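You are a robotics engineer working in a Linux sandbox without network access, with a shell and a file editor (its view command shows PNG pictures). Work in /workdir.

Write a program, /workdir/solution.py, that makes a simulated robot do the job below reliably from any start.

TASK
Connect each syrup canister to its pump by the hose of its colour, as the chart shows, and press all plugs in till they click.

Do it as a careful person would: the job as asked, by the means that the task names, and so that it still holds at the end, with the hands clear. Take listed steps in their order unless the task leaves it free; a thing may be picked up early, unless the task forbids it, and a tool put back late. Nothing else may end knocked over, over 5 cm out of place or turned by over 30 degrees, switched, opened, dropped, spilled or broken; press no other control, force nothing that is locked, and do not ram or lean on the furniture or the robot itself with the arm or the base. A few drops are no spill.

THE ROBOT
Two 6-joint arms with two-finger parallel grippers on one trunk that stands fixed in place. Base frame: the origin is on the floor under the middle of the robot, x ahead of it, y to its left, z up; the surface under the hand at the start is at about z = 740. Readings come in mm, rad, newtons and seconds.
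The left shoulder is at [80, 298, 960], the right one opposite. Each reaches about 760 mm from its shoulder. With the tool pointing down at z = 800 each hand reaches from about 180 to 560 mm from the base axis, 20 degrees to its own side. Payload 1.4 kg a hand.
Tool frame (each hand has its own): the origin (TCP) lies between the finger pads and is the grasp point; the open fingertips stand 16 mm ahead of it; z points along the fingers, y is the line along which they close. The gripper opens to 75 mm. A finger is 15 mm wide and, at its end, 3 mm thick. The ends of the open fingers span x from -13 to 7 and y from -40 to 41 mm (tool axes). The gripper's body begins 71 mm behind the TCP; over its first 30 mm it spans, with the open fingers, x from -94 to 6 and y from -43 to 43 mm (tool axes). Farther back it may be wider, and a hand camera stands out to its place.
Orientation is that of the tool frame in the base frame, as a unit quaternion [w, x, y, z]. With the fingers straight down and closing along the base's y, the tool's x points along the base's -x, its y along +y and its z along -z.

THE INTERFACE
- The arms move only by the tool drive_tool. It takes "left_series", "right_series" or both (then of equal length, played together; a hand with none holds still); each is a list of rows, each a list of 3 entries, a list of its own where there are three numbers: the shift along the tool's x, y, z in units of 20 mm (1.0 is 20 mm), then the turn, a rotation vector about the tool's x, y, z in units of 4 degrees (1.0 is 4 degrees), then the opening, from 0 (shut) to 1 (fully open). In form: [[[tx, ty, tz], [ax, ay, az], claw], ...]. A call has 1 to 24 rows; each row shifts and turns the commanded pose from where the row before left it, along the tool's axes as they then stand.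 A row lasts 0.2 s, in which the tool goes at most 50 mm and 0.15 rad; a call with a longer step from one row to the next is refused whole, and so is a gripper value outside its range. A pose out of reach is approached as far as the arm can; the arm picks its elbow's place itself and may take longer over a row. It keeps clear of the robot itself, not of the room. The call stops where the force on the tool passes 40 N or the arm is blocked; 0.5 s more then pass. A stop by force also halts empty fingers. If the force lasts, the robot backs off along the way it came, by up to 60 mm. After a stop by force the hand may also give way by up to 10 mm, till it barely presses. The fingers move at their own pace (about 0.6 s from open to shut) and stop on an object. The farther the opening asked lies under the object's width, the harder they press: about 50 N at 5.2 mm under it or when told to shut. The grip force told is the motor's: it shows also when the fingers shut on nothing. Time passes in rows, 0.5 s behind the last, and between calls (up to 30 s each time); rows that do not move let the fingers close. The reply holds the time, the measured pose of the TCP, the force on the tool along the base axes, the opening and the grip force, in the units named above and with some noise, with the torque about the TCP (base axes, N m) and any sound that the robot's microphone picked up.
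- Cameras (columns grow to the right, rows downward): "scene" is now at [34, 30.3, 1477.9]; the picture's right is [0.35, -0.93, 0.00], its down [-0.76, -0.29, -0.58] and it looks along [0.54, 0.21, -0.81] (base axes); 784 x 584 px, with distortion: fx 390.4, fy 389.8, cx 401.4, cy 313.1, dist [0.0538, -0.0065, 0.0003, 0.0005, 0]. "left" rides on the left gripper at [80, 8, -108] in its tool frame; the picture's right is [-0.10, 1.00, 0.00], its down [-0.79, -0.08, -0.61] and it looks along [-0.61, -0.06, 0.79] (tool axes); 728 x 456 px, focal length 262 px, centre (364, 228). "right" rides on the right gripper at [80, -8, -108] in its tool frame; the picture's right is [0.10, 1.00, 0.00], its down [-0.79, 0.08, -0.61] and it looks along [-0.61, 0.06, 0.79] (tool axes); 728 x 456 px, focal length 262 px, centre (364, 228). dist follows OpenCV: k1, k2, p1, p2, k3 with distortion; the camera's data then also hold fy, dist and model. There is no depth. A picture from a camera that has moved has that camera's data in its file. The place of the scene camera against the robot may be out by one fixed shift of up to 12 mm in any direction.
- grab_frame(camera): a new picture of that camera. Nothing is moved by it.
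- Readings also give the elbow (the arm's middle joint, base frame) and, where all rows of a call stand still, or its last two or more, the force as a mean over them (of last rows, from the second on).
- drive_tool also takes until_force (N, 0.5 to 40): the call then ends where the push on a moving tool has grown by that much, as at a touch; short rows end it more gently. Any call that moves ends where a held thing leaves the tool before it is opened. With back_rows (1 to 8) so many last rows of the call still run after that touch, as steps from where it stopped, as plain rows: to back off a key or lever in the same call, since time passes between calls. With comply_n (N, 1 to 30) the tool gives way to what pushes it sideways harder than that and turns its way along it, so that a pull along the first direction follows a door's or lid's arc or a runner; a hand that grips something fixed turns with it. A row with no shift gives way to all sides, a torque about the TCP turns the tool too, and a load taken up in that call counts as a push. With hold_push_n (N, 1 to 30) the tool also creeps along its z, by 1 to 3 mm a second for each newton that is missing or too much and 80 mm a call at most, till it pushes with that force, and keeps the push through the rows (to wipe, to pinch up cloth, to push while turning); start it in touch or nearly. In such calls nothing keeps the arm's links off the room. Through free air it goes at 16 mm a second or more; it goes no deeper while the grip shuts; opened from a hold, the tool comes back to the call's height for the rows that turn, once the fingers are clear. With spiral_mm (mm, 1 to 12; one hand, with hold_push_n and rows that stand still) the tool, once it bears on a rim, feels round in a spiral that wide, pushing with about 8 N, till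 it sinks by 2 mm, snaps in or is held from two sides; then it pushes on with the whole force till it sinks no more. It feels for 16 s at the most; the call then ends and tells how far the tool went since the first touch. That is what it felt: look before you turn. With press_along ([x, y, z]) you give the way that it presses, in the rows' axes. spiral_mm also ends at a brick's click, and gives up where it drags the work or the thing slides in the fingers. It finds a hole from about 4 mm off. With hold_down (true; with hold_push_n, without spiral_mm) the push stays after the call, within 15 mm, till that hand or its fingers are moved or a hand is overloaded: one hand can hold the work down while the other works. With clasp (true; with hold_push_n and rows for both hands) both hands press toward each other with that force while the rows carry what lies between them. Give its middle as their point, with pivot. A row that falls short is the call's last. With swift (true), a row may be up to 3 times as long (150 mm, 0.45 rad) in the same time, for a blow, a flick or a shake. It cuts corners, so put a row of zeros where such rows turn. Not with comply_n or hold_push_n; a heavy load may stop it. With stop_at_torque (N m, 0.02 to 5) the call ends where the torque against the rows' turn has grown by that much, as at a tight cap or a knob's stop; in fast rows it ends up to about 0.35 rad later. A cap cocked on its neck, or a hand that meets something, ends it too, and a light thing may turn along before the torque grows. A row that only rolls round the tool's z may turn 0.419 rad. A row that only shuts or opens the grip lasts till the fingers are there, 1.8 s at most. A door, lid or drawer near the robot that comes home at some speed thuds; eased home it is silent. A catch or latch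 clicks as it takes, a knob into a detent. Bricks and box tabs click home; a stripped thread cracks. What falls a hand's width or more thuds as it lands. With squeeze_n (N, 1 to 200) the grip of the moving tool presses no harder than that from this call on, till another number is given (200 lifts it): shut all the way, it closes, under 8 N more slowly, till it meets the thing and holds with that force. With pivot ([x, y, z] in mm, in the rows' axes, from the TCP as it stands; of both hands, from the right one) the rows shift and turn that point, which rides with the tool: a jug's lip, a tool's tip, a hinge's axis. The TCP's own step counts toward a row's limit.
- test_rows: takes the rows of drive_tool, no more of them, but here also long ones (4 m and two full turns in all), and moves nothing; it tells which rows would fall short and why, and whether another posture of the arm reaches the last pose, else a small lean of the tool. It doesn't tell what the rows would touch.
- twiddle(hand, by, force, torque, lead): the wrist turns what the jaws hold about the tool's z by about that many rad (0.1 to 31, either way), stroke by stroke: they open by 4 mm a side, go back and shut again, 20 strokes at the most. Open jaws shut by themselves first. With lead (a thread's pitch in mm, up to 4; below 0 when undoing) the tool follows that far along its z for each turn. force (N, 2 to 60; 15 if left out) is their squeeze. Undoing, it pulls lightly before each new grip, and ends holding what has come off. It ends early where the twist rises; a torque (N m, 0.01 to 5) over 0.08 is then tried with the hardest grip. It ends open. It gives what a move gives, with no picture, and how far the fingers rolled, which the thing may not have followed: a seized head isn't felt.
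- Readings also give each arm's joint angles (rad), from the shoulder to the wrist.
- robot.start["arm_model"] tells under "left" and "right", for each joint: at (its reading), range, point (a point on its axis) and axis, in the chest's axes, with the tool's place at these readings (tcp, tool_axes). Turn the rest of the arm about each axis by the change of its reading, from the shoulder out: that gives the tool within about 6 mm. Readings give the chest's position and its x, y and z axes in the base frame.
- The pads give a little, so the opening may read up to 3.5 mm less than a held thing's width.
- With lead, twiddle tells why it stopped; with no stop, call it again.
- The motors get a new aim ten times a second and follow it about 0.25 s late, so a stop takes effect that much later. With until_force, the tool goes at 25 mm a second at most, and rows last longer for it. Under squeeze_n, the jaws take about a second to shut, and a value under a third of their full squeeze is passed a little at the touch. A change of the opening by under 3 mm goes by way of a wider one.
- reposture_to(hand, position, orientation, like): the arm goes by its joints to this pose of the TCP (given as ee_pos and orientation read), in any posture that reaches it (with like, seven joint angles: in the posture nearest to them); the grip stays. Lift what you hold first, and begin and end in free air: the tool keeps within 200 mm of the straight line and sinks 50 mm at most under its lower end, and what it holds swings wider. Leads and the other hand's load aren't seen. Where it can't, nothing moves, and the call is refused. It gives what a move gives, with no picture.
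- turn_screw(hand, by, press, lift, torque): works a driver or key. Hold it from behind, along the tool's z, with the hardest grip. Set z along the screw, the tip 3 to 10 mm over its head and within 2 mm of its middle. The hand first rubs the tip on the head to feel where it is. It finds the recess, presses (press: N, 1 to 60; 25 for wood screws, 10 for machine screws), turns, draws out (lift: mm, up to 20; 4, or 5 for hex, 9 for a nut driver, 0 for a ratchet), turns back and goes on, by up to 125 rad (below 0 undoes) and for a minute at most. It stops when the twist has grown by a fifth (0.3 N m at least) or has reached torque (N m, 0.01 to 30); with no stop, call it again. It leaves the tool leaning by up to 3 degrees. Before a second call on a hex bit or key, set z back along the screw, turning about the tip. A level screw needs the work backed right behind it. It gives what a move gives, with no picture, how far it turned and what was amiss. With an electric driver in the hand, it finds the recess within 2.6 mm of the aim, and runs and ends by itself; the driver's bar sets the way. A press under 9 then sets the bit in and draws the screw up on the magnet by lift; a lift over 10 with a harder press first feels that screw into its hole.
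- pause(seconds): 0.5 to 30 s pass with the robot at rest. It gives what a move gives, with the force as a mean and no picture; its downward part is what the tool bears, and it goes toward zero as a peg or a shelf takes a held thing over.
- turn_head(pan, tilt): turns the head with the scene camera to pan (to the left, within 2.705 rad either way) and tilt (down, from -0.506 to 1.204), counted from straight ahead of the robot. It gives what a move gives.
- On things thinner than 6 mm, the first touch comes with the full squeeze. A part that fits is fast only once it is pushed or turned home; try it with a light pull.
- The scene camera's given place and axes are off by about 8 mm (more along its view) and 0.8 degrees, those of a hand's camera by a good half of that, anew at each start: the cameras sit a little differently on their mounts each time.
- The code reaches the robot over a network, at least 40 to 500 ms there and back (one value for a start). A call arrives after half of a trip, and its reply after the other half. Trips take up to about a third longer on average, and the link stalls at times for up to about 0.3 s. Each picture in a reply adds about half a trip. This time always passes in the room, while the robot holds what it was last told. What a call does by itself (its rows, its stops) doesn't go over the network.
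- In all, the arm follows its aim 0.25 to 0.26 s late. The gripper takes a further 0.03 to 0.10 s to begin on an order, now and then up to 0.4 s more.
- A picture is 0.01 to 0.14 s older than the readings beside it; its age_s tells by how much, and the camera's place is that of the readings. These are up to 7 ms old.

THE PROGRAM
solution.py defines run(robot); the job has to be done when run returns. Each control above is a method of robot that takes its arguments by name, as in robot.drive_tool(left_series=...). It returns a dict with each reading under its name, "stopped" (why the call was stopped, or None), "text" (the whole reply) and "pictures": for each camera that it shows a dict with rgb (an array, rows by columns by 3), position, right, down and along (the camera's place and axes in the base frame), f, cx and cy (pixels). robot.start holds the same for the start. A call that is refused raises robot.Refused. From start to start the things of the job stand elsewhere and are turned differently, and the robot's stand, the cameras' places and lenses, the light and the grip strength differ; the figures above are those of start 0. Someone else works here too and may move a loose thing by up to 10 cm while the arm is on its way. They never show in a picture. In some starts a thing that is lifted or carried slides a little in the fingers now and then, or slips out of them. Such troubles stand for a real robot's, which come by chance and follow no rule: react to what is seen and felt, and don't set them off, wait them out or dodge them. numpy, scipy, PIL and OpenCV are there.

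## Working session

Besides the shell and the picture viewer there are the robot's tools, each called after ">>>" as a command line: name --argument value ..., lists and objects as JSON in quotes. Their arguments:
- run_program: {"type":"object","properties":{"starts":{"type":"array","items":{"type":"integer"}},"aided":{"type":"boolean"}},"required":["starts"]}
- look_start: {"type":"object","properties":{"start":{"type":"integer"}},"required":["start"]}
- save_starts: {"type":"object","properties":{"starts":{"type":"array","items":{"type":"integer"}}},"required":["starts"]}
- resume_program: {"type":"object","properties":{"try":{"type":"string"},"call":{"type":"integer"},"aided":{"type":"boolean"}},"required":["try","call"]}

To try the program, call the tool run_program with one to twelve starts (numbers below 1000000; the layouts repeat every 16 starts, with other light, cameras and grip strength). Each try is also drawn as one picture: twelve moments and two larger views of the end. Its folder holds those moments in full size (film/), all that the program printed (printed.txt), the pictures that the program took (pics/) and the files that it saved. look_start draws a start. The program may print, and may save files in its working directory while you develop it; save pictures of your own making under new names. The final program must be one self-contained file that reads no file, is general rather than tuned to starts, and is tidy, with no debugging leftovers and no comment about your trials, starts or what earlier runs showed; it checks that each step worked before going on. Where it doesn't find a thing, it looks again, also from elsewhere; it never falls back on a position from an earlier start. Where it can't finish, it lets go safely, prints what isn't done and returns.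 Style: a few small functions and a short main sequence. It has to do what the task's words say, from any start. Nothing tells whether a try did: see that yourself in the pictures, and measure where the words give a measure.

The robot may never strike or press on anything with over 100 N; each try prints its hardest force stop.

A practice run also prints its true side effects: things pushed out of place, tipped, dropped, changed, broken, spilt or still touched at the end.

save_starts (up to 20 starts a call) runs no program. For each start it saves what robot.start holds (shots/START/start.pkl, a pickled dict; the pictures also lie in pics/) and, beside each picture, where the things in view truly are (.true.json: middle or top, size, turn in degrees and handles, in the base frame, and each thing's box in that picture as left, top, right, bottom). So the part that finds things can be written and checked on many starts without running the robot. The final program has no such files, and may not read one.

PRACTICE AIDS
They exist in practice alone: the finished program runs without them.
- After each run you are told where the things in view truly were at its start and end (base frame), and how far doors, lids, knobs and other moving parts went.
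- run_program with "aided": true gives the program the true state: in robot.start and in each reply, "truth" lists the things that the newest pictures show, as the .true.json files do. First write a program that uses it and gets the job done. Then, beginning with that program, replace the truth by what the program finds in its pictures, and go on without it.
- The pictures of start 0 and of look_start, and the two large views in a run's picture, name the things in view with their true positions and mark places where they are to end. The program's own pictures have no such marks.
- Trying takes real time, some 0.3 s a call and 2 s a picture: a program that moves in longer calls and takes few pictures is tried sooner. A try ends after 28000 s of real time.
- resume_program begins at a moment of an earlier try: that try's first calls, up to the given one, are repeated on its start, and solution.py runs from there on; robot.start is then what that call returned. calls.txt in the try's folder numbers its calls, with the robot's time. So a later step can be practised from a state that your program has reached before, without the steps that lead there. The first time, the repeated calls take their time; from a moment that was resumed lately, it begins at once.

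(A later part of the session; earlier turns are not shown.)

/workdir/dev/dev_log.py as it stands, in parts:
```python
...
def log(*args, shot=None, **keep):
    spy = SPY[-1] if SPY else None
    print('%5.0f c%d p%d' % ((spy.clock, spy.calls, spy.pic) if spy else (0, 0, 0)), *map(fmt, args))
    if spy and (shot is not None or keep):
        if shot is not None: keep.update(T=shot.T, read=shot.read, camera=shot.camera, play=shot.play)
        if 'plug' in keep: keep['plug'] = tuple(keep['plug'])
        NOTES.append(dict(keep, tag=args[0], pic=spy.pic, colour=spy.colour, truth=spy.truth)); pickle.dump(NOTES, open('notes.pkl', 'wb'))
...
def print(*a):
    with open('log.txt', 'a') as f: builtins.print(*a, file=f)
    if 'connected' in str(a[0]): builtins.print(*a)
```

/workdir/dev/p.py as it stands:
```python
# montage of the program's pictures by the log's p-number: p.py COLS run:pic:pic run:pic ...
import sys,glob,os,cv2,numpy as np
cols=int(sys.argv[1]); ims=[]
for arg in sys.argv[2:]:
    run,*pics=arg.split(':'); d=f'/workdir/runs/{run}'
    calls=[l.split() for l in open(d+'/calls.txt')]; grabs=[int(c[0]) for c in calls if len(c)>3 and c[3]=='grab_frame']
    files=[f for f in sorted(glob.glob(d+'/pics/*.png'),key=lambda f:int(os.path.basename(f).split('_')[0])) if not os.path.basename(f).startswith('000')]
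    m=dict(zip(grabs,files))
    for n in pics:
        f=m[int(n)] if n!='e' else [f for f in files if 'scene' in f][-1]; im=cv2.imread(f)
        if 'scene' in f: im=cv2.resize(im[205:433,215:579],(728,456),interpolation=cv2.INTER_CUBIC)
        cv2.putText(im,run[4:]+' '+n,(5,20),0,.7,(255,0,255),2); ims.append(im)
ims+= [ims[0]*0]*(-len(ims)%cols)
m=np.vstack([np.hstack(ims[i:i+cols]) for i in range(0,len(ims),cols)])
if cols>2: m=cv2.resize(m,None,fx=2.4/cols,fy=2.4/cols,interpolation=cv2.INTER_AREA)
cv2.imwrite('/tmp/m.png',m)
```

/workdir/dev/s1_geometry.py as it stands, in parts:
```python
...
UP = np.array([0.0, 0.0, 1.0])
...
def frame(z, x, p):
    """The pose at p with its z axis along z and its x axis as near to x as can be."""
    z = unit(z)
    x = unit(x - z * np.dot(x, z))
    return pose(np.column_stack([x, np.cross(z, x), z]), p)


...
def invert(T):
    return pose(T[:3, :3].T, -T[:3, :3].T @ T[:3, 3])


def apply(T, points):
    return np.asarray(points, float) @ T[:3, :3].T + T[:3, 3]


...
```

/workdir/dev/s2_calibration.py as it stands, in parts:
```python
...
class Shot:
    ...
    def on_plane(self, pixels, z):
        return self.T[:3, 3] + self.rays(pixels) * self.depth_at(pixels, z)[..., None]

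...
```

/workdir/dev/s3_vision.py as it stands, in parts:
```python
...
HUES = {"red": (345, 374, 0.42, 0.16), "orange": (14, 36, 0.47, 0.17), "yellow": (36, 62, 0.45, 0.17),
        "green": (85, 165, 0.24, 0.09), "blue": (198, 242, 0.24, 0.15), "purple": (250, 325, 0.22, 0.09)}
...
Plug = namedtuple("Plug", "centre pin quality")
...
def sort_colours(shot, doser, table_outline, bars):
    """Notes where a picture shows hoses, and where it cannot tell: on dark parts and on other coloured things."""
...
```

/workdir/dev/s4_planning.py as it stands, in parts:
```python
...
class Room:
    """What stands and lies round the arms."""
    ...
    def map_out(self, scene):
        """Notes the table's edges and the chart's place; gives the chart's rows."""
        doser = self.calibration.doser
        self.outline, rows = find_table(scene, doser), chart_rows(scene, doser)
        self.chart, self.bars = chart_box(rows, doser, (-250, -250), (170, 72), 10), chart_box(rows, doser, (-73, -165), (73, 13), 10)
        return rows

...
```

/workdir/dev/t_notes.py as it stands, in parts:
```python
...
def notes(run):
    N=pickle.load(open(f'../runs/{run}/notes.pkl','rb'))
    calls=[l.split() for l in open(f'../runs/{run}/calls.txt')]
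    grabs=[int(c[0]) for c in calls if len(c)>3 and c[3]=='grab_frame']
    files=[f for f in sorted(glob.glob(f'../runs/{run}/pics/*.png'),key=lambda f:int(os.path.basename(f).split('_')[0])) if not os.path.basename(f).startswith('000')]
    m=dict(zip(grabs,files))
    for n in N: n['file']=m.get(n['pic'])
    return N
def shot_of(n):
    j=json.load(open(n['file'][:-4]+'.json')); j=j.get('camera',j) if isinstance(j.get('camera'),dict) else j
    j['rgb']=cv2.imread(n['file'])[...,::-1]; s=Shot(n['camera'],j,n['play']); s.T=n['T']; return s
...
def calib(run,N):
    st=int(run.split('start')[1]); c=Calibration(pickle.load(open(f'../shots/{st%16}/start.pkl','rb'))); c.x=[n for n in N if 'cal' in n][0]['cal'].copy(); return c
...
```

View /tmp/m0.png

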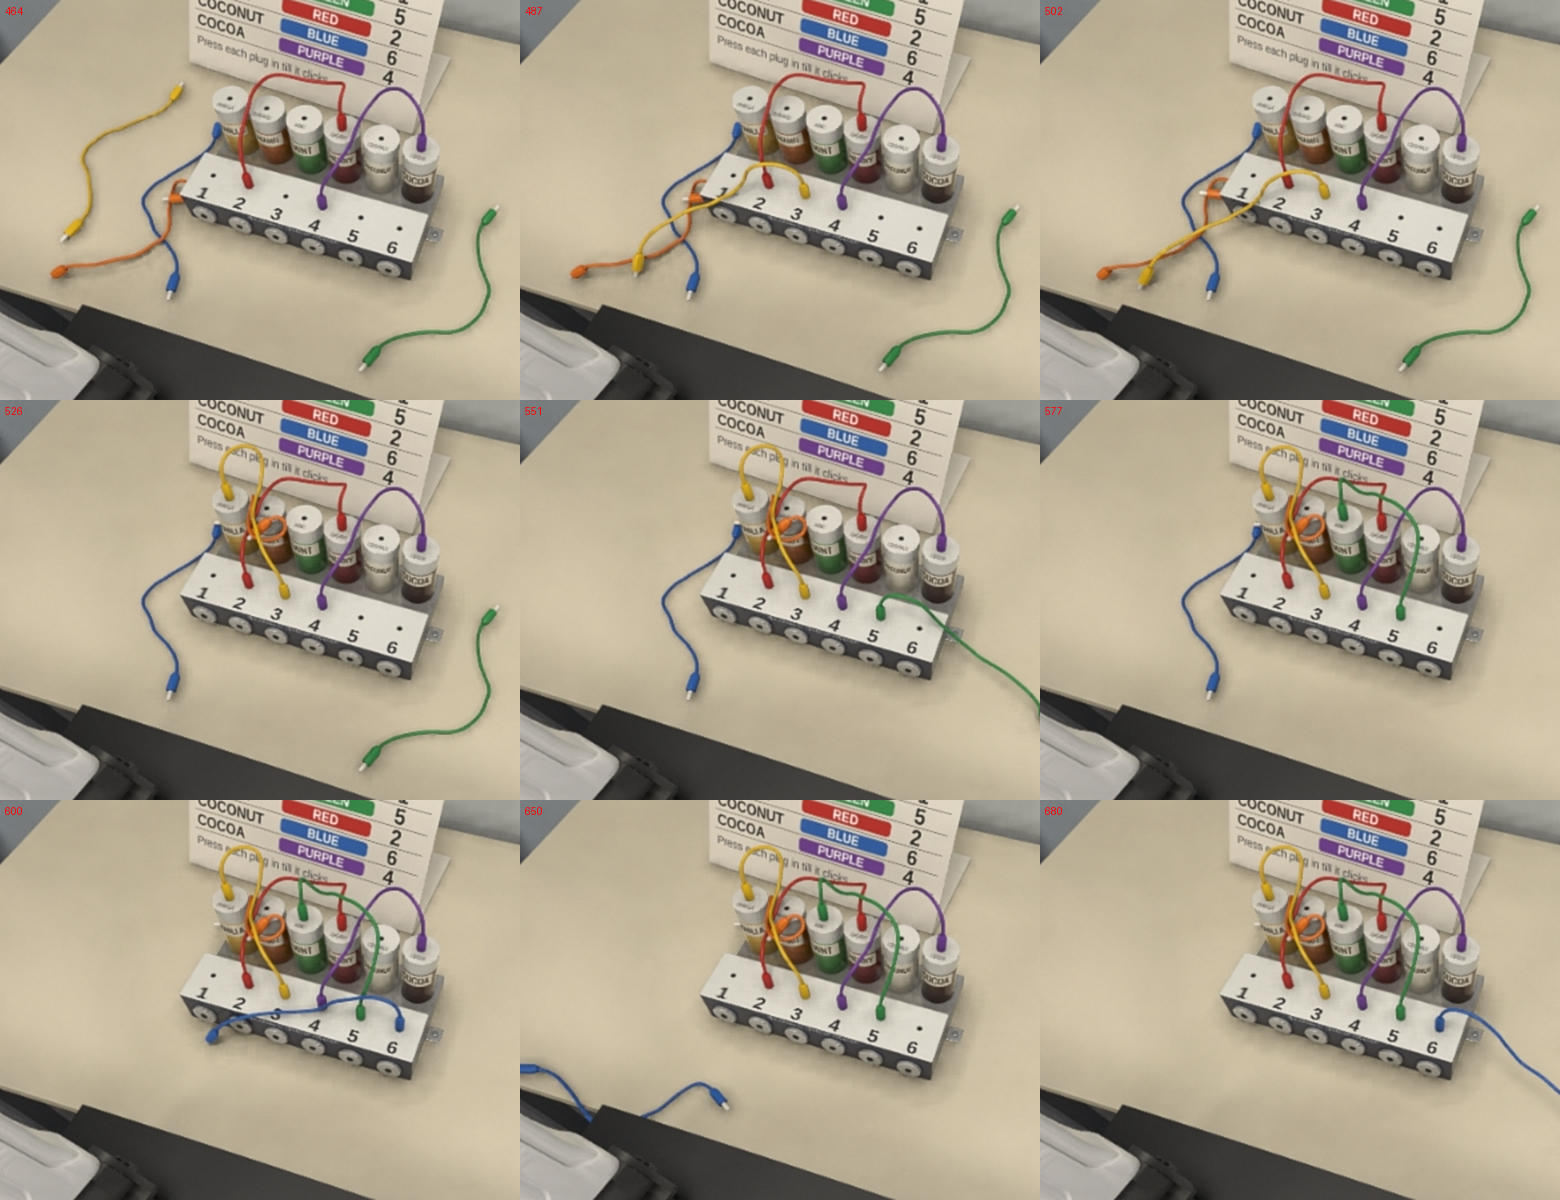

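```bash
cd /workdir; ls runs/037_start5027/pics | awk -F_ '$1>500 && $1<527' | grep png | tr '\n' ' '; grep -n "" runs/037_start5027/log.txt | sed -n 283,303p | cut -c1-220; python3 dev/p.py 2 037_start5027:457:459:466 >/dev/null
```

```text
502_scene.png 504_left.png 506_left.png 508_left.png 515_left.png 526_scene.png 283:  964 c453 p453 candidate yellow Plug([218.9 505.6 745.6] yaw -173 dip 2 q 0.83) Plan(direct left a55 cost 0.3 g 0.3 open 22 roll 0 s 0.0 goal [485. 416.] dir 1) 8.0 0
284:  964 c453 p453 candidate yellow Plug([320.4 468.6 745.5] yaw -26 dip 1 q 0.46) Plan(direct left a55 cost 0.4 g 0.4 open 22 roll 0 s 0.0 goal [485. 416.] dir 1) 8.0 0
285:  964 c453 p453 CHOSEN yellow 6 Plan(direct left a55 cost 0.3 g 0.3 open 22 roll 0 s 0.0 goal [485. 416.] dir 1)
286:  969 c455 p455 side view Plug([217.2 503.1 745.6] yaw 177 dip 2 q 0.85) Plug([217.8 500.1 751. ] yaw 166 dip 28 q 0.81)
287:  969 c455 p455 revised Plan(direct left a55 cost 0.0 g 0.0 open 40 roll 0 s 0.0 goal [485. 416.] dir 1)
288:  974 c457 p457 top view Plug([217.1 497.6 756. ] yaw 150 dip 47 q 0.86)
289:  974 c457 p457 revised Plan(direct left a55 cost 0.0 g 0.0 open 40 roll 0 s 0.0 goal [485. 416.] dir 1)
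290:  978 c459 p459 top view Plug([217.  497.5 756.2] yaw 149 dip 48 q 0.85)
291:  978 c459 p459 revised Plan(direct left a55 cost 0.0 g 0.0 open 40 roll 0 s 0.0 goal [485. 416.] dir 1)
292:  978 c459 p459 landing -1 [-178.  -15.  104.] 6.4
293:  982 c462 p459 down [ 0.97  1.3  -0.56]
294:  983 c463 p459 shut 12.1 [ 1.34  1.5  -0.67]
295:  985 c464 p459 landing -1 [-180.  -14.  104.] 6.3
296:  989 c466 p466 hover [8 6] [ 0.05 -1.03  0.53] -0.25
297:  992 c468 p466 probe [2. 0.] [ 3.84 -0.69 -9.07]
298:  995 c469 p466 press 5 [ 3.32 -1.98  5.21] [-2.8, -1.5, 6.2] False
299:  996 c470 p466 press 9 [ 4.22 -2.04  6.36] [-4.9, -0.4, 11.0] False
300:  997 c471 p466 press 9 [ 4.47 -1.39  7.34] [-6.2, -0.3, 16.0] False
301:          !! drive_tool None ['heard: snap']
302:  998 c472 p466 press 11 [ 4.01 -1.07 10.66] [-7.3, -1.2, 13.8] True
303: 1000 c473 p466 SEATED yellow 6
```

View /tmp/m.png

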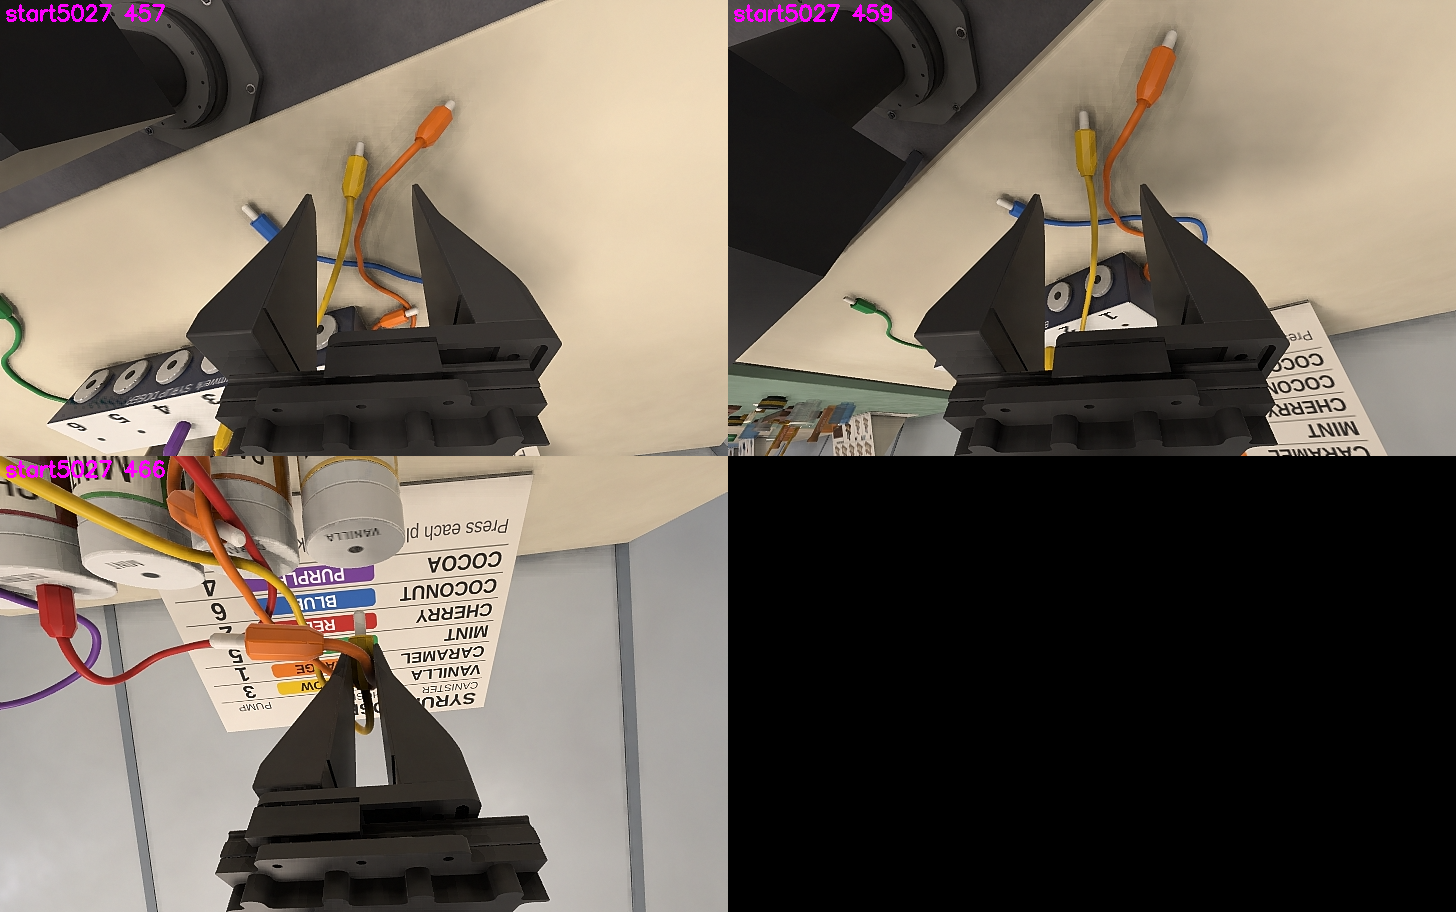

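```bash
cd /workdir; cat dev/s3_vision.py
```

```text
from s2_calibration import *

# ---------------------------------------------------------------- hoses and plugs in pictures

# Each colour's range of hue in degrees, the saturation at which a pixel is half covered by it, and its faintest tint.
HUES = {"red": (345, 374, 0.42, 0.16), "orange": (14, 36, 0.47, 0.17), "yellow": (36, 62, 0.45, 0.17),
        "green": (85, 165, 0.24, 0.09), "blue": (198, 242, 0.24, 0.15), "purple": (250, 325, 0.22, 0.09)}
HOUSING_CHROMA = 42  # the doser's housing is blue too, but duller than this

# Boxes in the doser's frame, as their lowest and highest corners.
HOUSING = np.array([[-51, -172, -60], [36, 172, 0]])
CANISTERS = np.array([[64, -166, -60], [117, 166, 64]])
RACK = np.array([[36, -195, -60], [135, 195, -45]])

Plug = namedtuple("Plug", "centre pin quality")


def sight_hits(shot, pixels, doser, box):
    """The depth at which each line of sight enters a box of the doser, or infinity."""
    origin, rays = apply(invert(doser), shot.T[:3, 3]), shot.rays(pixels) @ doser[:3, :3] + 1e-9
    ends = (box[:, None] - origin) / rays
    entry = np.maximum(ends.min(0).max(1), 0)
    return np.where(entry < ends.max(0).min(1), entry, np.inf)


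def colour_cover(rgb):
    """For each colour, how much of each pixel it covers."""
    hue, saturation, value = cv2.split(cv2.cvtColor(rgb.astype(np.float32), cv2.COLOR_RGB2HSV))
    vivid = np.clip((saturation * value - 12) / 10, 0, 1)
    return {colour: np.clip((saturation - half) / 0.25 + 0.5, 0, 1) * vivid * ((hue - low) % 360 < high - low)
            for colour, (low, high, half, _) in HUES.items()}


def colour_traces(rgb):
    """For each colour, the pixels that it tints against the ground round them, as even a thin hose does."""
    ground = cv2.medianBlur(rgb, 17).astype(np.float32)
    hue, saturation, value = cv2.split(cv2.cvtColor(rgb / (ground + 1), cv2.COLOR_RGB2HSV))
    tint = saturation * value * (ground.min(2) > 55)
    return {colour: (tint > least) & ((hue - low) % 360 < high - low) for colour, (low, high, _, least) in HUES.items()}


def sort_colours(shot, doser, table_outline, bars):
    """Notes where a picture shows hoses, and where it cannot tell: on dark parts and on other coloured things."""
    shot.colours, shot.traces, shot.unclear = colour_cover(shot.rgb), colour_traces(shot.rgb), shot.rgb.max(2) < 75
    for colour, cover in shot.colours.items():
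        rows, columns = np.nonzero(cover + shot.traces[colour])
        pixels = np.c_[columns, rows]
        spots = shot.on_plane(pixels, doser[2, 3] - DOSER_HEIGHT)
        to_bars, to_canisters, to_housing, to_near_housing = (sight_hits(shot, pixels, doser, box) for box in
                                                              (bars, CANISTERS + [[-2], [2]], HOUSING - 2, HOUSING + [[-8], [8]]))
        other = (room_on_table(table_outline, spots) < -60) | (np.minimum(to_bars, to_canisters) < to_housing)
        if colour == "blue":
            other |= (to_near_housing < np.inf) & (np.ptp(shot.rgb[rows, columns], axis=1) < HOUSING_CHROMA)
        shot.unclear[rows, columns] |= cover[rows, columns] > 0.3 * ~other
        cover[rows[other], columns[other]] = shot.traces[colour][rows[other], columns[other]] = 0


def find_table(shot, doser):
    """The table top's edges, as rows (a, b, c) with a x + b y + c the distance inward."""
    x, y = np.mgrid[0:1000:5, -1200:1200:5]
    top = shot.sample(np.stack([x, y, np.full(x.shape, doser[2, 3] - DOSER_HEIGHT)], -1)) + 1.0
    ahead = (abs(x - doser[0, 3] + 100) < 30) & (abs(y - doser[1, 3]) < 150)
    ratio = top / np.median(top[ahead], axis=0)
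    alike = (ratio.min(2) > 0.55) & (np.ptp(ratio, axis=2) < 0.09)
    _, labels = cv2.connectedComponents(cv2.morphologyEx(alike.astype(np.uint8), cv2.MORPH_OPEN, np.ones((3, 3))))
    parts = [k for k in np.unique(labels[(abs(x - doser[0, 3] + 20) < 90) & (abs(y - doser[1, 3]) < 400)]) if k]
    surface = np.isin(labels, parts)
    corners = cv2.convexHull(np.c_[x[surface], y[surface]].astype(np.int32))
    corners = cv2.approxPolyDP(corners, 8, True)[:, 0].astype(float)
    inward = np.array([unit(d) for d in np.roll(corners, -1, 0) - corners]) @ [[0, 1], [-1, 0]]
    return np.c_[inward, -(inward * corners).sum(1)]


def room_on_table(outline, points):
    return (np.asarray(points)[..., :2] @ outline[:, :2].T + outline[:, 2]).min(-1)


RING = np.array([[np.cos(a), np.sin(a)] for a in np.arange(24) * np.pi / 12])
PLUG_SHAPES = [[(GRIP_FRONT, GRIP_RADIUS), (GRIP_BACK, GRIP_RADIUS), (PLUG_BACK, 3.0)],
               [(PLUG_BACK, HOSE_RADIUS), (PLUG_BACK - 6, HOSE_RADIUS)],
               [(GRIP_FRONT, PIN_RADIUS), (PIN_TIP, PIN_RADIUS)]]


def beyond_outline(shot, centre, pin, pixels):
    """How many pixels each pixel lies outside the coloured part of a plug and the start of its hose."""
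    sight = centre + GRIP_FRONT * pin - shot.T[:3, 3]
    across = unit(np.cross(pin, sight))
    ring = RING @ [across, np.cross(pin, across)]
    side = unit(np.diff(shot.project([centre, centre + across]), axis=0)[0])
    normals = RING @ [side, [-side[1], side[0]]]
    reach = normals @ pixels.T
    grip, hose, steel = ((reach - (normals @ shot.project(np.vstack([centre + s * pin + r * ring for s, r in shape])).T)
                          .max(1, keepdims=True)).max(0) for shape in PLUG_SHAPES)
    return np.maximum(np.minimum(grip, hose), -steel if sight @ pin < 0 else -np.inf)


def pin_direction(yaw, dip):
    return heading(yaw) * np.cos(dip) - UP * np.sin(dip)


def resting_height(dip):
    """How high a plug's middle is when it touches the table with its pin dipped so far."""
    return max(s * np.sin(dip) + r * abs(np.cos(dip))
               for s, r in ((PIN_TIP, PIN_RADIUS), (GRIP_FRONT, 6.5), (GRIP_BACK, 6.5)))


class Patch:
    """The pixels of a picture round a plug."""

    def __init__(self, shot, colour, centre):
        self.shot, self.scale = shot, shot.f / max((centre - shot.T[:3, 3]) @ shot.T[:3, 2], 40)
        size = 36 * self.scale * np.linalg.norm(shot.rays(shot.project(centre)))
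        self.step = int(size / 28) + 1
        offsets = np.arange(-int(size), int(size) + 1, self.step)
        grid = np.stack(np.meshgrid(offsets, offsets), -1).reshape(-1, 2)
        pixels = (shot.project(centre).astype(int) + grid)[np.hypot(*grid.T) < size]
        pixels = pixels[shot.inside(pixels, 1)]
        at = pixels[:, 1], pixels[:, 0]
        own, unclear, rgb = shot.colours[colour][at], shot.unclear[at], shot.rgb[at].astype(float)
        core, ground = own > 0.7 * own.max(initial=0.1), (own == 0) & ~unclear
        telling = (own > 0.1) | ~unclear
        if core.sum() > 3 and ground.sum() > 3:
            parts = np.linalg.lstsq(np.c_[np.median(rgb[core], 0), np.median(rgb[ground], 0)], rgb.T, rcond=None)[0]
            own = np.clip((parts[0] / np.maximum(parts.sum(0), 0.1) - 0.5) * 1.5 + 0.5, 0, 1)
        self.pixels, self.cover = pixels[telling], own[telling]

    def outside(self, centre, pin, slip=(0, 0, 0)):
        return beyond_outline(self.shot, centre, pin, self.pixels + np.array(slip[:2]) * self.scale) - slip[2] * self.scale

    def misfit(self, *plug):
        return 0.5 - 0.5 * np.tanh(self.outside(*plug) / (0.7 + 0.3 * self.step)) - self.cover

    def quality(self, *plug):
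        """1 where the colour fills the plug's outline and nothing near it, 0 or less where they differ."""
        outside = self.outside(*plug)
        area = 380 * (self.scale / self.step) ** 2
        wrong = (self.misfit(*plug)[outside < 6 * self.scale] ** 2).sum()
        return (self.cover[outside < 0].sum() - wrong) / max((outside < 0).sum(), 0.6 * area)


def fit_plug(shots, colour, guess, table):
    """The plug's pose that best explains its outline in the pictures, resting on the table if they allow that."""
    patches = [Patch(s, colour, guess.centre) for s in shots]
    slips = np.array([[4, 4, 0.8] if s.camera == "scene" and len(shots) > 1 else [0.4, 0.4, 0.4] for s in shots])

    def residuals(x):
        pin, own = pin_direction(*x[3:5]), x[5:].reshape(-1, 3)
        lift = (x[2] - table - resting_height(x[4])) / 0.5
        rest = lift if len(shots) == 1 else np.sign(lift) * np.sqrt(8 * np.log1p(lift ** 2 / 8))
        lean = np.sign(x[4]) * np.sqrt(2 * np.log1p((x[4] / 0.08) ** 2))
        return np.concatenate([p.misfit(x[:3], pin, s) for p, s in zip(patches, own)] + [(own / slips).ravel(), [rest, lean]])

    x = np.r_[guess.centre, np.arctan2(guess.pin[1], guess.pin[0]), -np.arcsin(guess.pin[2]), np.zeros(slips.size)]
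    x = least_squares(residuals, x, x_scale=np.r_[1, 1, 1, 0.08, 0.08, slips.ravel()], max_nfev=25, ftol=1e-4).x
    pin = pin_direction(*x[3:5])
    return Plug(x[:3], pin, np.mean([p.quality(x[:3], pin, s) for p, s in zip(patches, x[5:].reshape(-1, 3))]))


def parallax(plug, eye, other_eye):
    """The sine of the angle round a plug's axis between two lines of sight."""
    return np.linalg.norm(np.cross(*(unit(np.cross(plug.pin, e - plug.centre)) for e in (eye, other_eye))))


def triangulate(shots, plugs):
    """The plug that looks in each of two pictures as the plug found there does."""
    eyes = [shot.T[:3, 3] for shot in shots]
    sights = [unit(plug.centre - eye) for plug, eye in zip(plugs, eyes)]
    across = [np.eye(3) - np.outer(sight, sight) for sight in sights]
    centre = np.linalg.solve(sum(across) + 0.01 * np.eye(3), sum(A @ eye for A, eye in zip(across, eyes)) + 0.01 * plugs[1].centre)
    pin = np.cross(*(unit(np.cross(sight, plug.pin)) for sight, plug in zip(sights, plugs)))
    return Plug(centre, unit(pin * np.sign(pin @ across[1] @ plugs[1].pin) + 0.05 * plugs[1].pin), 0)


def thick_spots(shot, colour, doser):
    """The pixels at which a hose of this colour is as thick as a plug, each with the height of what lies behind it."""
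    mask = cv2.resize(shot.colours[colour], None, fx=2, fy=2) > 0.45
    radius = cv2.distanceTransform(mask.astype(np.uint8), cv2.DIST_L2, 5) / 2
    rows, columns = np.nonzero((radius > 1) & (radius >= cv2.dilate(radius, np.ones((5, 5)))))
    pixels = np.c_[columns, rows] / 2 - 0.25
    depths = np.minimum(shot.depth_at(pixels, doser[2, 3] - DOSER_HEIGHT + 7),
                        sight_hits(shot, pixels, doser, HOUSING + [[0, 0, 0], [0, 0, 7]]))
    grounds, size = shot.T[2, 3] + depths * shot.rays(pixels)[:, 2] - 7, radius[rows, columns] * depths / shot.f
    found = []
    for i in np.argsort(abs(size - 7)):
        if 4.0 < size[i] < 12 and all(np.linalg.norm(pixels[i] - p) > 2.5 * radius[rows[i], columns[i]] for p, _ in found):
            found.append((pixels[i], grounds[i]))
    return found


def guess_plug(shot, colour, pixel, table):
    """The best fit in one picture of a plug that shows at this pixel."""
    patch, guesses = Patch(shot, colour, shot.on_plane(pixel, table + 10)), []
    for dip in (0, 0.8):
        middle = shot.on_plane(pixel, table + resting_height(dip) + 3.5 * np.sin(dip))
        pins = [pin_direction(yaw, dip) for yaw in np.arange(16) * np.pi / 8]
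        costs = [(patch.misfit(middle + 3.5 * pin, pin) ** 2).sum() for pin in pins]
        pin = pins[np.argmin(costs)]
        guesses.append((min(costs) * (1 + dip / 4), Plug(middle + 3.5 * pin, pin, 0)))
    plug = fit_plug([shot], colour, min(guesses, key=lambda g: g[0])[1], table)
    other = fit_plug([shot], colour, flipped(plug, table), table)
    return max(plug, other, key=lambda p: p.quality)


def flipped(plug, table):
    pin = unit(plug.pin * [-1, -1, 0])
    return Plug(np.r_[(plug.centre - 5 * plug.pin + 5 * pin)[:2], table + 6.5], pin, 0)


def find_plugs(shot, colour, doser, sockets, near=None):
    """The plugs of a colour in a picture, best first, but for those that stand in these sockets."""
    spots = thick_spots(shot, colour, doser)
    for number in sockets:
        standing = apply(doser, MARKS[number] + np.outer(np.linspace(3, 30, 10), UP))
        reach = 9 * shot.f / np.linalg.norm(standing[0] - shot.T[:3, 3])
        spots = [s for s in spots if distances(shot.project(standing), s[0][None]).min() > reach]
    if near is not None:
        spots.sort(key=lambda s: np.linalg.norm(shot.on_plane(s[0], s[1] + 7) - near))
    plugs = []
    for plug in sorted((guess_plug(shot, colour, *spot) for spot in spots[:5]), key=lambda p: -p.quality):
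        if plug.quality > 0.45 and all(np.linalg.norm(plug.centre - p.centre) > 20 for p in plugs):
            plugs.append(plug)
    return plugs


def protrusion(shot, colour, place):
    """How much farther along its pin a held plug sticks out than it would at a place: its colour ends there."""
    pin, eye, along = place[:3, 2], shot.T[:3, 3] - place[:3, 3], np.arange(-8, 12, 0.25)
    line = place[:3, 3] + GRIP_RADIUS * unit(eye - pin * (eye @ pin)) + np.outer(GRIP_FRONT + along, pin)
    score = np.cumsum(colour_cover(shot.sample(line[None]))[colour][0] - 0.5)
    return along[score.argmax()] if 0 < score.max() > score[-1] else 0.0


def pieces(shot, colour):
    """A mask for each piece of a hose in a scene picture; the blurred edges of other hoses make only scraps."""
    _, labels, stats, _ = cv2.connectedComponentsWithStats(shot.traces[colour].astype(np.uint8))
    return [(labels == k).astype(np.uint8) for k in np.nonzero(stats[:, 4] > 35)[0][1:]]


def hose_places(shot, colour, table):
    """Where a hose would lie on the table, by a scene picture."""
    return shot.on_plane(np.argwhere(sum(pieces(shot, colour)) * shot.traces[colour])[:, ::-1], table + 3)


def stretches(points):
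    """Short pieces of a hose that lies at these points, each as if it were a plug; a straight one has a high quality."""
    found = []
    for point in points:
        if all(np.linalg.norm(point - other.centre) > 25 for other in found):
            near = points[np.linalg.norm(points - point, axis=1) < 16]
            spreads, axes = np.linalg.eigh(np.cov(near.T, bias=True) + np.diag([1, 1, 0]))
            found.append(Plug(near.mean(0), axes[:, 2], 1 - spreads[1] / spreads[2]))
    return found


def burden(shot, colour, other, doser):
    """How another hose lies on this one, and so parts its colour in the picture: 0 if it does not, and else from 1,
    with its end, to 3, with its middle."""
    disc, nothing = cv2.getStructuringElement(cv2.MORPH_ELLIPSE, (13, 13)), np.zeros(shot.rgb.shape[:2])
    gaps = sum((cv2.dilate(piece, disc) for piece in pieces(shot, colour)), nothing) > 1
    pixels = np.argwhere(sum(pieces(shot, other), nothing))[:, ::-1]
    crossing = gaps[pixels[:, 1], pixels[:, 0]] & (sight_hits(shot, pixels, doser, HOUSING + [[-25], [25]]) == np.inf)
    if other == colour or not crossing.any():
        return 0
    along = pixels @ np.linalg.eigh(np.cov(pixels.T))[1][:, 1]
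    return 3 - 4 * abs((along[crossing].mean() - along.min()) / np.ptp(along) - 0.5)


def shows_empty(shot, socket, spots):
    """Whether a socket's dark hole shows, with no colour where a plug would stand."""
    covers = colour_cover(shot.sample(socket + np.outer(np.linspace(6, 22, 9), UP)[None]))
    return sum(covers.values()).mean() < 0.1 and np.linalg.norm(spots - shot.project(socket), axis=1).min() < 1.5


# ---------------------------------------------------------------- the chart

CHART_LEAN, BAR_HEIGHTS = np.radians(29), 135.5 - 26.6 * np.arange(6)
LID_NAMES, PUMP_DIGITS = MARKS[6:12] - [14.7, 0, 0], MARKS[:6] - [31, 0, 0]
FLAT = np.array([[0, -1, 0], [-1, 0, 0], [0, 0, -1]])  # the axes of print on the doser's top: along, down and into it


def find_bars(shot, sheet):
    """For each colour, how well a bar of it shows on a sheet, and the pixel at its middle."""
    x, y = np.meshgrid(np.arange(-270, 271, 1.5), np.arange(-170, 171, 1.5))
    points, bars = apply(sheet, np.stack([x, y, 0 * x], -1)), {}
    for colour, cover in colour_cover(shot.sample(points)).items():
        cover = cv2.GaussianBlur(cover.astype(np.float32), (0, 0), 6, sigmaY=1)
        fill = 2 * cv2.blur(cover, (97, 15)) - 2.2 * cv2.blur(cover, (113, 29))
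        bars[colour] = fill.max(), shot.project(points.reshape(-1, 3)[fill.argmax()])
    return bars


def chart_rows(shot, doser):
    """The frame of each colour's row on the chart, from the top: amid its bar, with x along it and y down the sheet."""
    sheets = [doser @ pose(turn(yaw * UP) @ turn([0, CHART_LEAN - np.pi / 2, 0]) @ FLAT, [283, 0, BAR_HEIGHTS.mean()])
              for yaw in np.radians(np.arange(-20, 21))]
    sheet, bars = max(((s, find_bars(shot, s)) for s in sheets), key=lambda o: sum(fill for fill, _ in o[1].values()))
    if min(fill for fill, _ in bars.values()) < 0.3:
        raise Trouble("the chart's coloured bars are not all seen")
    order = sorted(bars, key=lambda colour: -unit(shot.rays(bars[colour][1]))[2])
    rows = {c: pose(sheet[:3, :3], shot.on_plane(bars[c][1], doser[2, 3] + z)) for c, z in zip(order, BAR_HEIGHTS)}
    if not shot.inside(shot.project(apply(rows[order[0]], [[-230, -12, 0], [135, -12, 0]]))).all():
        raise Trouble("the chart is not all in view")
    return rows


def chart_box(rows, doser, low, high, margin):
    """The box in the doser's frame round a rectangle of the sheet, which is counted from the lowest bar."""
    corners = apply(invert(doser) @ list(rows.values())[-1], [[x, y, 0] for x in (low[0], high[0]) for y in (low[1], high[1])])
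    return np.array([corners.min(0) - margin, corners.max(0) + margin])


def lettering(shot, T, size, scale=(1, 1)):
    """The dark print round the origin of a frame, in a picture of that size whose pixels are scale mm wide and high."""
    x, y = np.meshgrid(*((np.arange(n) - n / 2) * step for n, step in zip(size, scale)))
    grey = cv2.GaussianBlur(shot.sample(apply(T, np.stack([x, y, 0 * x], -1))).mean(2).astype(np.float32), (0, 0), 0.8)
    ink = 1 - grey / np.maximum(cv2.morphologyEx(grey, cv2.MORPH_CLOSE, np.ones((15, 15))), 1)
    return np.maximum(ink - np.percentile(ink, 15, axis=1, keepdims=True) - 0.02, 0).astype(np.float32)


def likeness(a, b):
    """How well two letterings agree, in outline and in their strokes, where they agree best."""
    def strokes(ink):
        ink = np.pad(ink, ((6, 6), (20, 20)))
        return ink - 0.8 * cv2.GaussianBlur(ink, (0, 0), 4)

    wide = np.pad(strokes(a), ((6, 6), (50, 50)))
    others = [strokes(cv2.resize(b, None, fx=stretch, fy=1)) for stretch in (0.96, 0.98, 1, 1.02, 1.04)]
    return max(cv2.matchTemplate(wide, other, cv2.TM_CCORR).max() / (np.linalg.norm(wide) * np.linalg.norm(other) + 1e-9) for other in others)


def pair_up(scores):
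    """The column that goes with each row, and by how much every other pairing falls behind."""
    def best(barred=None):
        table = scores.copy()
        if barred:
            table[barred] = -1e3
        pairs = linear_sum_assignment(table, maximize=True)
        return table[pairs].sum(), pairs[1]

    total, columns = best()
    return columns, total - max(best(pair)[0] for pair in enumerate(columns))


def compare_digits(shot, rows, doser):
    """How like each row's pump number is to the number before each pump socket."""
    printed = [lettering(shot, doser @ pose(FLAT, p), (40, 28), (0.9, 0.9)) for p in PUMP_DIGITS]
    listed = [lettering(shot, T @ pose(np.eye(3), [116, 0, 0]), (44, 28)) for T in rows.values()]
    return np.array([[likeness(a, b) for b in printed] for a in listed])


def compare_names(shot, rows, doser, close_up, lids):
    """How like each row's syrup is to the name on each of these lids."""
    printed = [lettering(close_up, doser @ pose(FLAT, p), (150, 26), (0.233, 0.34)) for p in LID_NAMES[lids]]
    listed = [lettering(shot, T @ pose(np.eye(3), [-162, 0, 0]), (152, 26)) for T in rows.values()]
    return np.array([[likeness(a, b) for b in printed] for a in listed])
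```

```bash
cd /workdir; cat dev/dev_log.py; cat dev/t_b34d.py; cat dev/t_room.py; sed -n 255,272p dev/s4_planning.py; ls runs/037_start5027
```

```text
import pickle, time
np.set_printoptions(precision=2, suppress=True, linewidth=220)
MOST_STEPS = 28
SPY, NOTES = [], []
def fmt(a):
    if isinstance(a, Plug): return 'Plug(%s yaw %.0f dip %.0f q %.2f)' % (a.centre.round(1), np.degrees(np.arctan2(a.pin[1], a.pin[0])), -np.degrees(np.arcsin(a.pin[2])), a.quality)
    if isinstance(a, Plan):
        if a.goal is None: return 'None'
        d = a.goal.place[:3, 0 if a.seats else 2]
        return 'Plan(%s %s a%.0f cost %.1f g %.1f open %.0f roll %.0f s %.1f goal %s dir %.0f)' % ('direct' if a.seats else 'STAGE', a.side, np.degrees(a.angle), a.cost, a.grasp.cost, a.grasp.opening, np.degrees(np.arcsin(a.grasp.place[2, 1])), a.goal.cost, a.goal.place[:2, 3].round(), np.degrees(np.arctan2(d[1], d[0])))
    if isinstance(a, list): return '[' + ', '.join(map(fmt, a)) + ']'
    return str(a)
def log(*args, shot=None, **keep):
    spy = SPY[-1] if SPY else None
    print('%5.0f c%d p%d' % ((spy.clock, spy.calls, spy.pic) if spy else (0, 0, 0)), *map(fmt, args))
    if spy and (shot is not None or keep):
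        if shot is not None: keep.update(T=shot.T, read=shot.read, camera=shot.camera, play=shot.play)
        if 'plug' in keep: keep['plug'] = tuple(keep['plug'])
        NOTES.append(dict(keep, tag=args[0], pic=spy.pic, colour=spy.colour, truth=spy.truth)); pickle.dump(NOTES, open('notes.pkl', 'wb'))
class Spy:
    def __init__(self, robot):
        self.robot, self.start, self.Refused = robot, robot.start, robot.Refused
        self.clock = self.calls = self.pic = 0; self.colour = ''; self.truth = None; SPY.append(self)
    def __getattr__(self, name):
        def call(**kw):
            r = getattr(self.robot, name)(**kw); self.calls += 1; self.clock = r.get('clock', self.clock)
            odd = [l for l in r['text'].split('\n') if l and not l.startswith(('stops so far', 'left_', 'right_', 'chest', 'head pan', 'clock', 'left joints', 'right joints'))]
            if name == 'grab_frame':
                self.pic = self.calls; self.truth = r.get('truth')
                t = [(t['centre'], t['yaw'], t['tilt']) for t in self.truth or [] if t['name'] == self.colour + ' hose plug']
                if t: print('          truth', kw['camera'], t)
                odd = [l for l in odd if 'heard' in l]
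            if odd or r.get('stopped'): print('          !!', name, r.get('stopped'), odd)
            return r
        return call
import builtins
def print(*a):
    with open('log.txt', 'a') as f: builtins.print(*a, file=f)
    if 'connected' in str(a[0]): builtins.print(*a)
from t_room import *
run='031_start34'
seated={2:'yellow',6:'yellow',0:'orange',7:'orange',4:'green',8:'green',3:'purple',11:'purple',1:'red',9:'red'}
room,s=room_at(run,336,seated); c=room.calibration
def load(f):
    f='../runs/032_start34/pics/'+f; j=json.load(open(f+'.json')); j=j.get('camera',j) if isinstance(j.get('camera'),dict) else j
    j['rgb']=cv2.imread(f+'.png')[...,::-1]; sh=Shot(f.split('_')[-1],j); c.place(sh); return room.sort_colours(sh)
first=loose_plugs(room,s,'blue')[0]; print(fmt(first))
for f in '389_scene 391_left 397_left 401_right 405_left 410_right 430_right 437_left 456_right 463_left'.split():
    sh=load(f); ps=loose_plugs(room,sh,'blue'); print(f,[fmt(p) for p in ps], room.confuses(first.centre,sh.T[:3,3]), room.hides(first.centre,sh.T[:3,3]))
    if ps and 'left' in f: print('   both',fmt(fit_to_both(room,[s,sh],'blue',[first,plug_near(room,sh,'blue',first.centre)])))
from t_notes import *
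from dev_fmt import *
import s4_planning, s6_job, time
s4_planning.log=s6_job.log=lambda *a,**k:None
def room_at(run,pic,seated={},bent=()):
    N=notes(run); c=calib(run,N); room=Room(c); sv=[n for n in N if n['tag']=='survey']
    room.map_out(shot_of(sv[0])); s=room.sort_colours(shot_of([n for n in sv if n['pic']==pic][0]))
    room.hoses={col:hose_places(s,col,c.table) for col in HUES}
    room.seated=dict(seated); room.bent=set(bent); return room,s
def why(room,side,q,opening=12):
    if q is None: return 'none'
    L=room.linkage[side]; centres,radii,P=room.balls(side,q,opening); D=apply(invert(room.calibration.doser),centres)
    g={'own':box_gaps(centres,ROBOT)-radii,'house':box_gaps(D,np.array([HOUSING,CANISTERS,RACK]))-radii,'chart':box_gaps(D,room.chart[None])-radii,'table':centres[:,2]-radii-room.calibration.table,'upper':distances(centres[:-2],np.linspace(P[1],P[2],6)).min(1)-42-radii[:-2]}
    return 'm%.2f '%L.margin(q)+' '.join('%s %d@%d'%(k,v.min(),v.argmin()) for k,v in g.items() if v.min()<15)+' lee %.0f'%room.leeway(side,q,opening)
    """The best way to take a plug. A hand that leans aside reaches less deep, for one finger meets the table first.
    Over a plug that stands, it opens wide to pass the hose."""
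    ground = room.ground(plug.centre)
    best, height = NO_HOLD, max(plug.centre[2] - ground, 6.5) - 2.5 * (ground > room.calibration.table)
    for cost, skew, roll in twists:
        if cost >= best.cost:
            break
        place = lying(plug, skew, roll)
        depth = min(FULL_DEPTH, (height - 9 * abs(place[2, 1])) / max(-place[2, 0], 0.1))
        if depth > 2.8 and place[2, 0] < 0.35:
            for opening, more in [(40, 0), (22, 0.8)] if plug.pin[2] < -0.4 else [(22, 0)]:
                best = cheapest([best, hold(room, side, plug_in_hand(angle, depth), place, opening + 22 * abs(skew),
                                            cost + more + 0.4 * (FULL_DEPTH - depth) * (1 + FULL_DEPTH - depth))], best)
    return best


def plan_seats(room, side, socket, angle):
    """For each bearing of the hand that allows it, how to hold a plug in a socket and to press it."""
calls.txt
film
film.png
log.txt
notes.pkl
pics
printed.txt
solution.py
```

```bash
cd /workdir/dev; cat t_notes.py; cat > t_near.py <<'E'
from t_room import *
import glob,os,sys,re
for d in sorted(glob.glob('../runs/03[0-7]_*')+glob.glob('../runs/02[5-9]_*')):
    run=os.path.basename(d)
    try: N=notes(run); c=calib(run,N)
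    except Exception as e: continue
    room=Room(c); sv=[n for n in N if n['tag']=='survey']
    try: room.map_out(shot_of(sv[0]))
    except Exception as e: continue
    L=open(d+'/log.txt').read().split('\n')
    for n,nx in zip(N,N[1:]):
        if n['tag']=='top view' and nx['tag'] not in('top view','side view'):
            s=room.sort_colours(shot_of(n)); plug=Plug(*n['plug'])
            if plug.centre is None: continue
            F=frame(np.cross(plug.pin,UP),plug.pin*[1,1,0],plug.centre)
            for col in HUES:
                if col==n['colour']: continue
                px=np.argwhere(cv2.erode((s.colours[col]>0.6).astype(np.uint8),np.ones((3,3))))[:,::-1]
                if not len(px): continue
                a,_,b=apply(invert(F),s.on_plane(px,c.table+3)).T
                m=(abs(a)<14)&(abs(b)<24)
                if m.sum()>10:
                    shut=[l for l in L if ' p%d shut'%n['pic'] in l]
                    print(run,n['pic'],n['colour'],col,m.sum(),'aside %.0f'%abs(b[m]).min(),'dip %.0f'%np.degrees(-np.arcsin(plug.pin[2])),nx['tag'],nx['pic'],shut[0].split('shut')[1][:6] if shut else '',flush=True)
E
timeout 500 python3 t_near.py
```

```text
from t_ov import *
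from s6_job import *
import os
def notes(run):
    N=pickle.load(open(f'../runs/{run}/notes.pkl','rb'))
    calls=[l.split() for l in open(f'../runs/{run}/calls.txt')]
    grabs=[int(c[0]) for c in calls if len(c)>3 and c[3]=='grab_frame']
    files=[f for f in sorted(glob.glob(f'../runs/{run}/pics/*.png'),key=lambda f:int(os.path.basename(f).split('_')[0])) if not os.path.basename(f).startswith('000')]
    m=dict(zip(grabs,files))
    for n in N: n['file']=m.get(n['pic'])
    return N
def shot_of(n):
    j=json.load(open(n['file'][:-4]+'.json')); j=j.get('camera',j) if isinstance(j.get('camera'),dict) else j
    j['rgb']=cv2.imread(n['file'])[...,::-1]; s=Shot(n['camera'],j,n['play']); s.T=n['T']; return s
def doser_of(N):
    n=[n for n in N if 'cal' in n][0]; return pose(turn(n['cal'][3]*UP),n['cal'][:3]),n['outline']
def calib(run,N):
    st=int(run.split('start')[1]); c=Calibration(pickle.load(open(f'../shots/{st%16}/start.pkl','rb'))); c.x=[n for n in N if 'cal' in n][0]['cal'].copy(); return c
def runs(args): return sorted(os.path.basename(d) for a in args for d in glob.glob(f'../runs/{a}*'))
025_start21 113 purple green 522 aside 2 dip 66 hover 121  12.7 
025_start21 424 blue orange 499 aside 0 dip 34 survey 428 
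025_start25 252 purple red 74 aside 8 dip 35 hover 259  12.1 
025_start25 252 purple green 126 aside 7 dip 35 hover 259  12.1 
025_start25 387 green red 66 aside 4 dip 57 hover 394  12.8 
025_start37 99 purple green 144 aside 8 dip 50 hover 108  12.0 
025_start37 594 yellow orange 232 aside 0 dip -1 survey 597 
025_start37 607 yellow orange 329 aside 9 dip 31 hover 614  12.6 
029_start41 84 red yellow 247 aside 7 dip 44 hover 91  12.5 
029_start41 151 purple green 204 aside 0 dip 55 hover 162  11.9 
029_start53 338 red yellow 58 aside 11 dip 47 hover 348  12.5 
029_start57 77 red yellow 368 aside 4 dip 54 hover 87  11.9 
029_start57 133 purple green 177 aside 0 dip 54 hover 141  11.8 
029_start69 169 purple green 26 aside 20 dip 40 hover 178  12.5 
031_start34 294 red blue 118 aside 9 dip 10 hover 304  12.5 
031_start73 78 red yellow 279 aside 4 dip 50 hover 86  11.7 
031_start73 145 purple green 171 aside 5 dip 52 hover 154  12.2 
031_start85 117 purple green 138 aside 5 dip 44 hover 126  12.8 
031_start89 78 red yellow 420 aside 3 dip 55 hover 86  12.0 
031_start89 129 purple green 343 aside 2 dip 40 hover 138  12.0 
034_start99 80 red yellow 129 aside 7 dip 41 hover 91  11.9 
037_start104 80 red yellow 473 aside 3 dip 45 hover 91  12.2 
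037_start110 80 red blue 207 aside 3 dip 56 hover 91  12.7 
037_start110 233 green purple 87 aside 8 dip 40 hover 244  12.2 
037_start5027 83 red yellow 637 aside 4 dip 41 hover 92  12.0 
037_start5027 442 yellow orange 189 aside 9 dip 52 survey 453  4.1 [
037_start5027 459 yellow orange 46 aside 19 dip 48 hover 466  12.1 
037_start98 198 red blue 122 aside 8 dip 6 hover 208  12.1 
037_start98 280 purple green 265 aside 0 dip 67 hover 289  12.5 
```

```bash
cd /workdir/dev; cat > t_near2.py <<'E'
from t_room import *
cases=[('025_start21',121),('025_start25',259),('025_start25',394),('025_start37',108),('025_start37',614),('029_start41',91),('029_start41',162),('029_start53',348),('029_start57',87),('029_start57',141),('031_start34',304),('031_start73',86),('031_start73',154),('031_start85',126),('031_start89',86),('031_start89',138),('034_start99',91),('037_start104',91),('037_start110',91),('037_start110',244),('037_start5027',92),('037_start5027',466),('037_start98',208),('037_start98',289)]
T=[]
for run,p in cases:
    n=[n for n in notes(run) if n['pic']==p and n['tag']=='hover'][0]
    im=cv2.imread(n['file'])[90:350,234:494].copy(); cv2.putText(im,f'{run[:3]}_{run[9:]} {p}',(3,14),0,0.5,(255,0,255),1); T.append(im)
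cv2.imwrite('/tmp/m.png',np.vstack([np.hstack(T[i:i+6]) for i in range(0,24,6)]))
E
python3 t_near2.py
```

```text
(no output)
```

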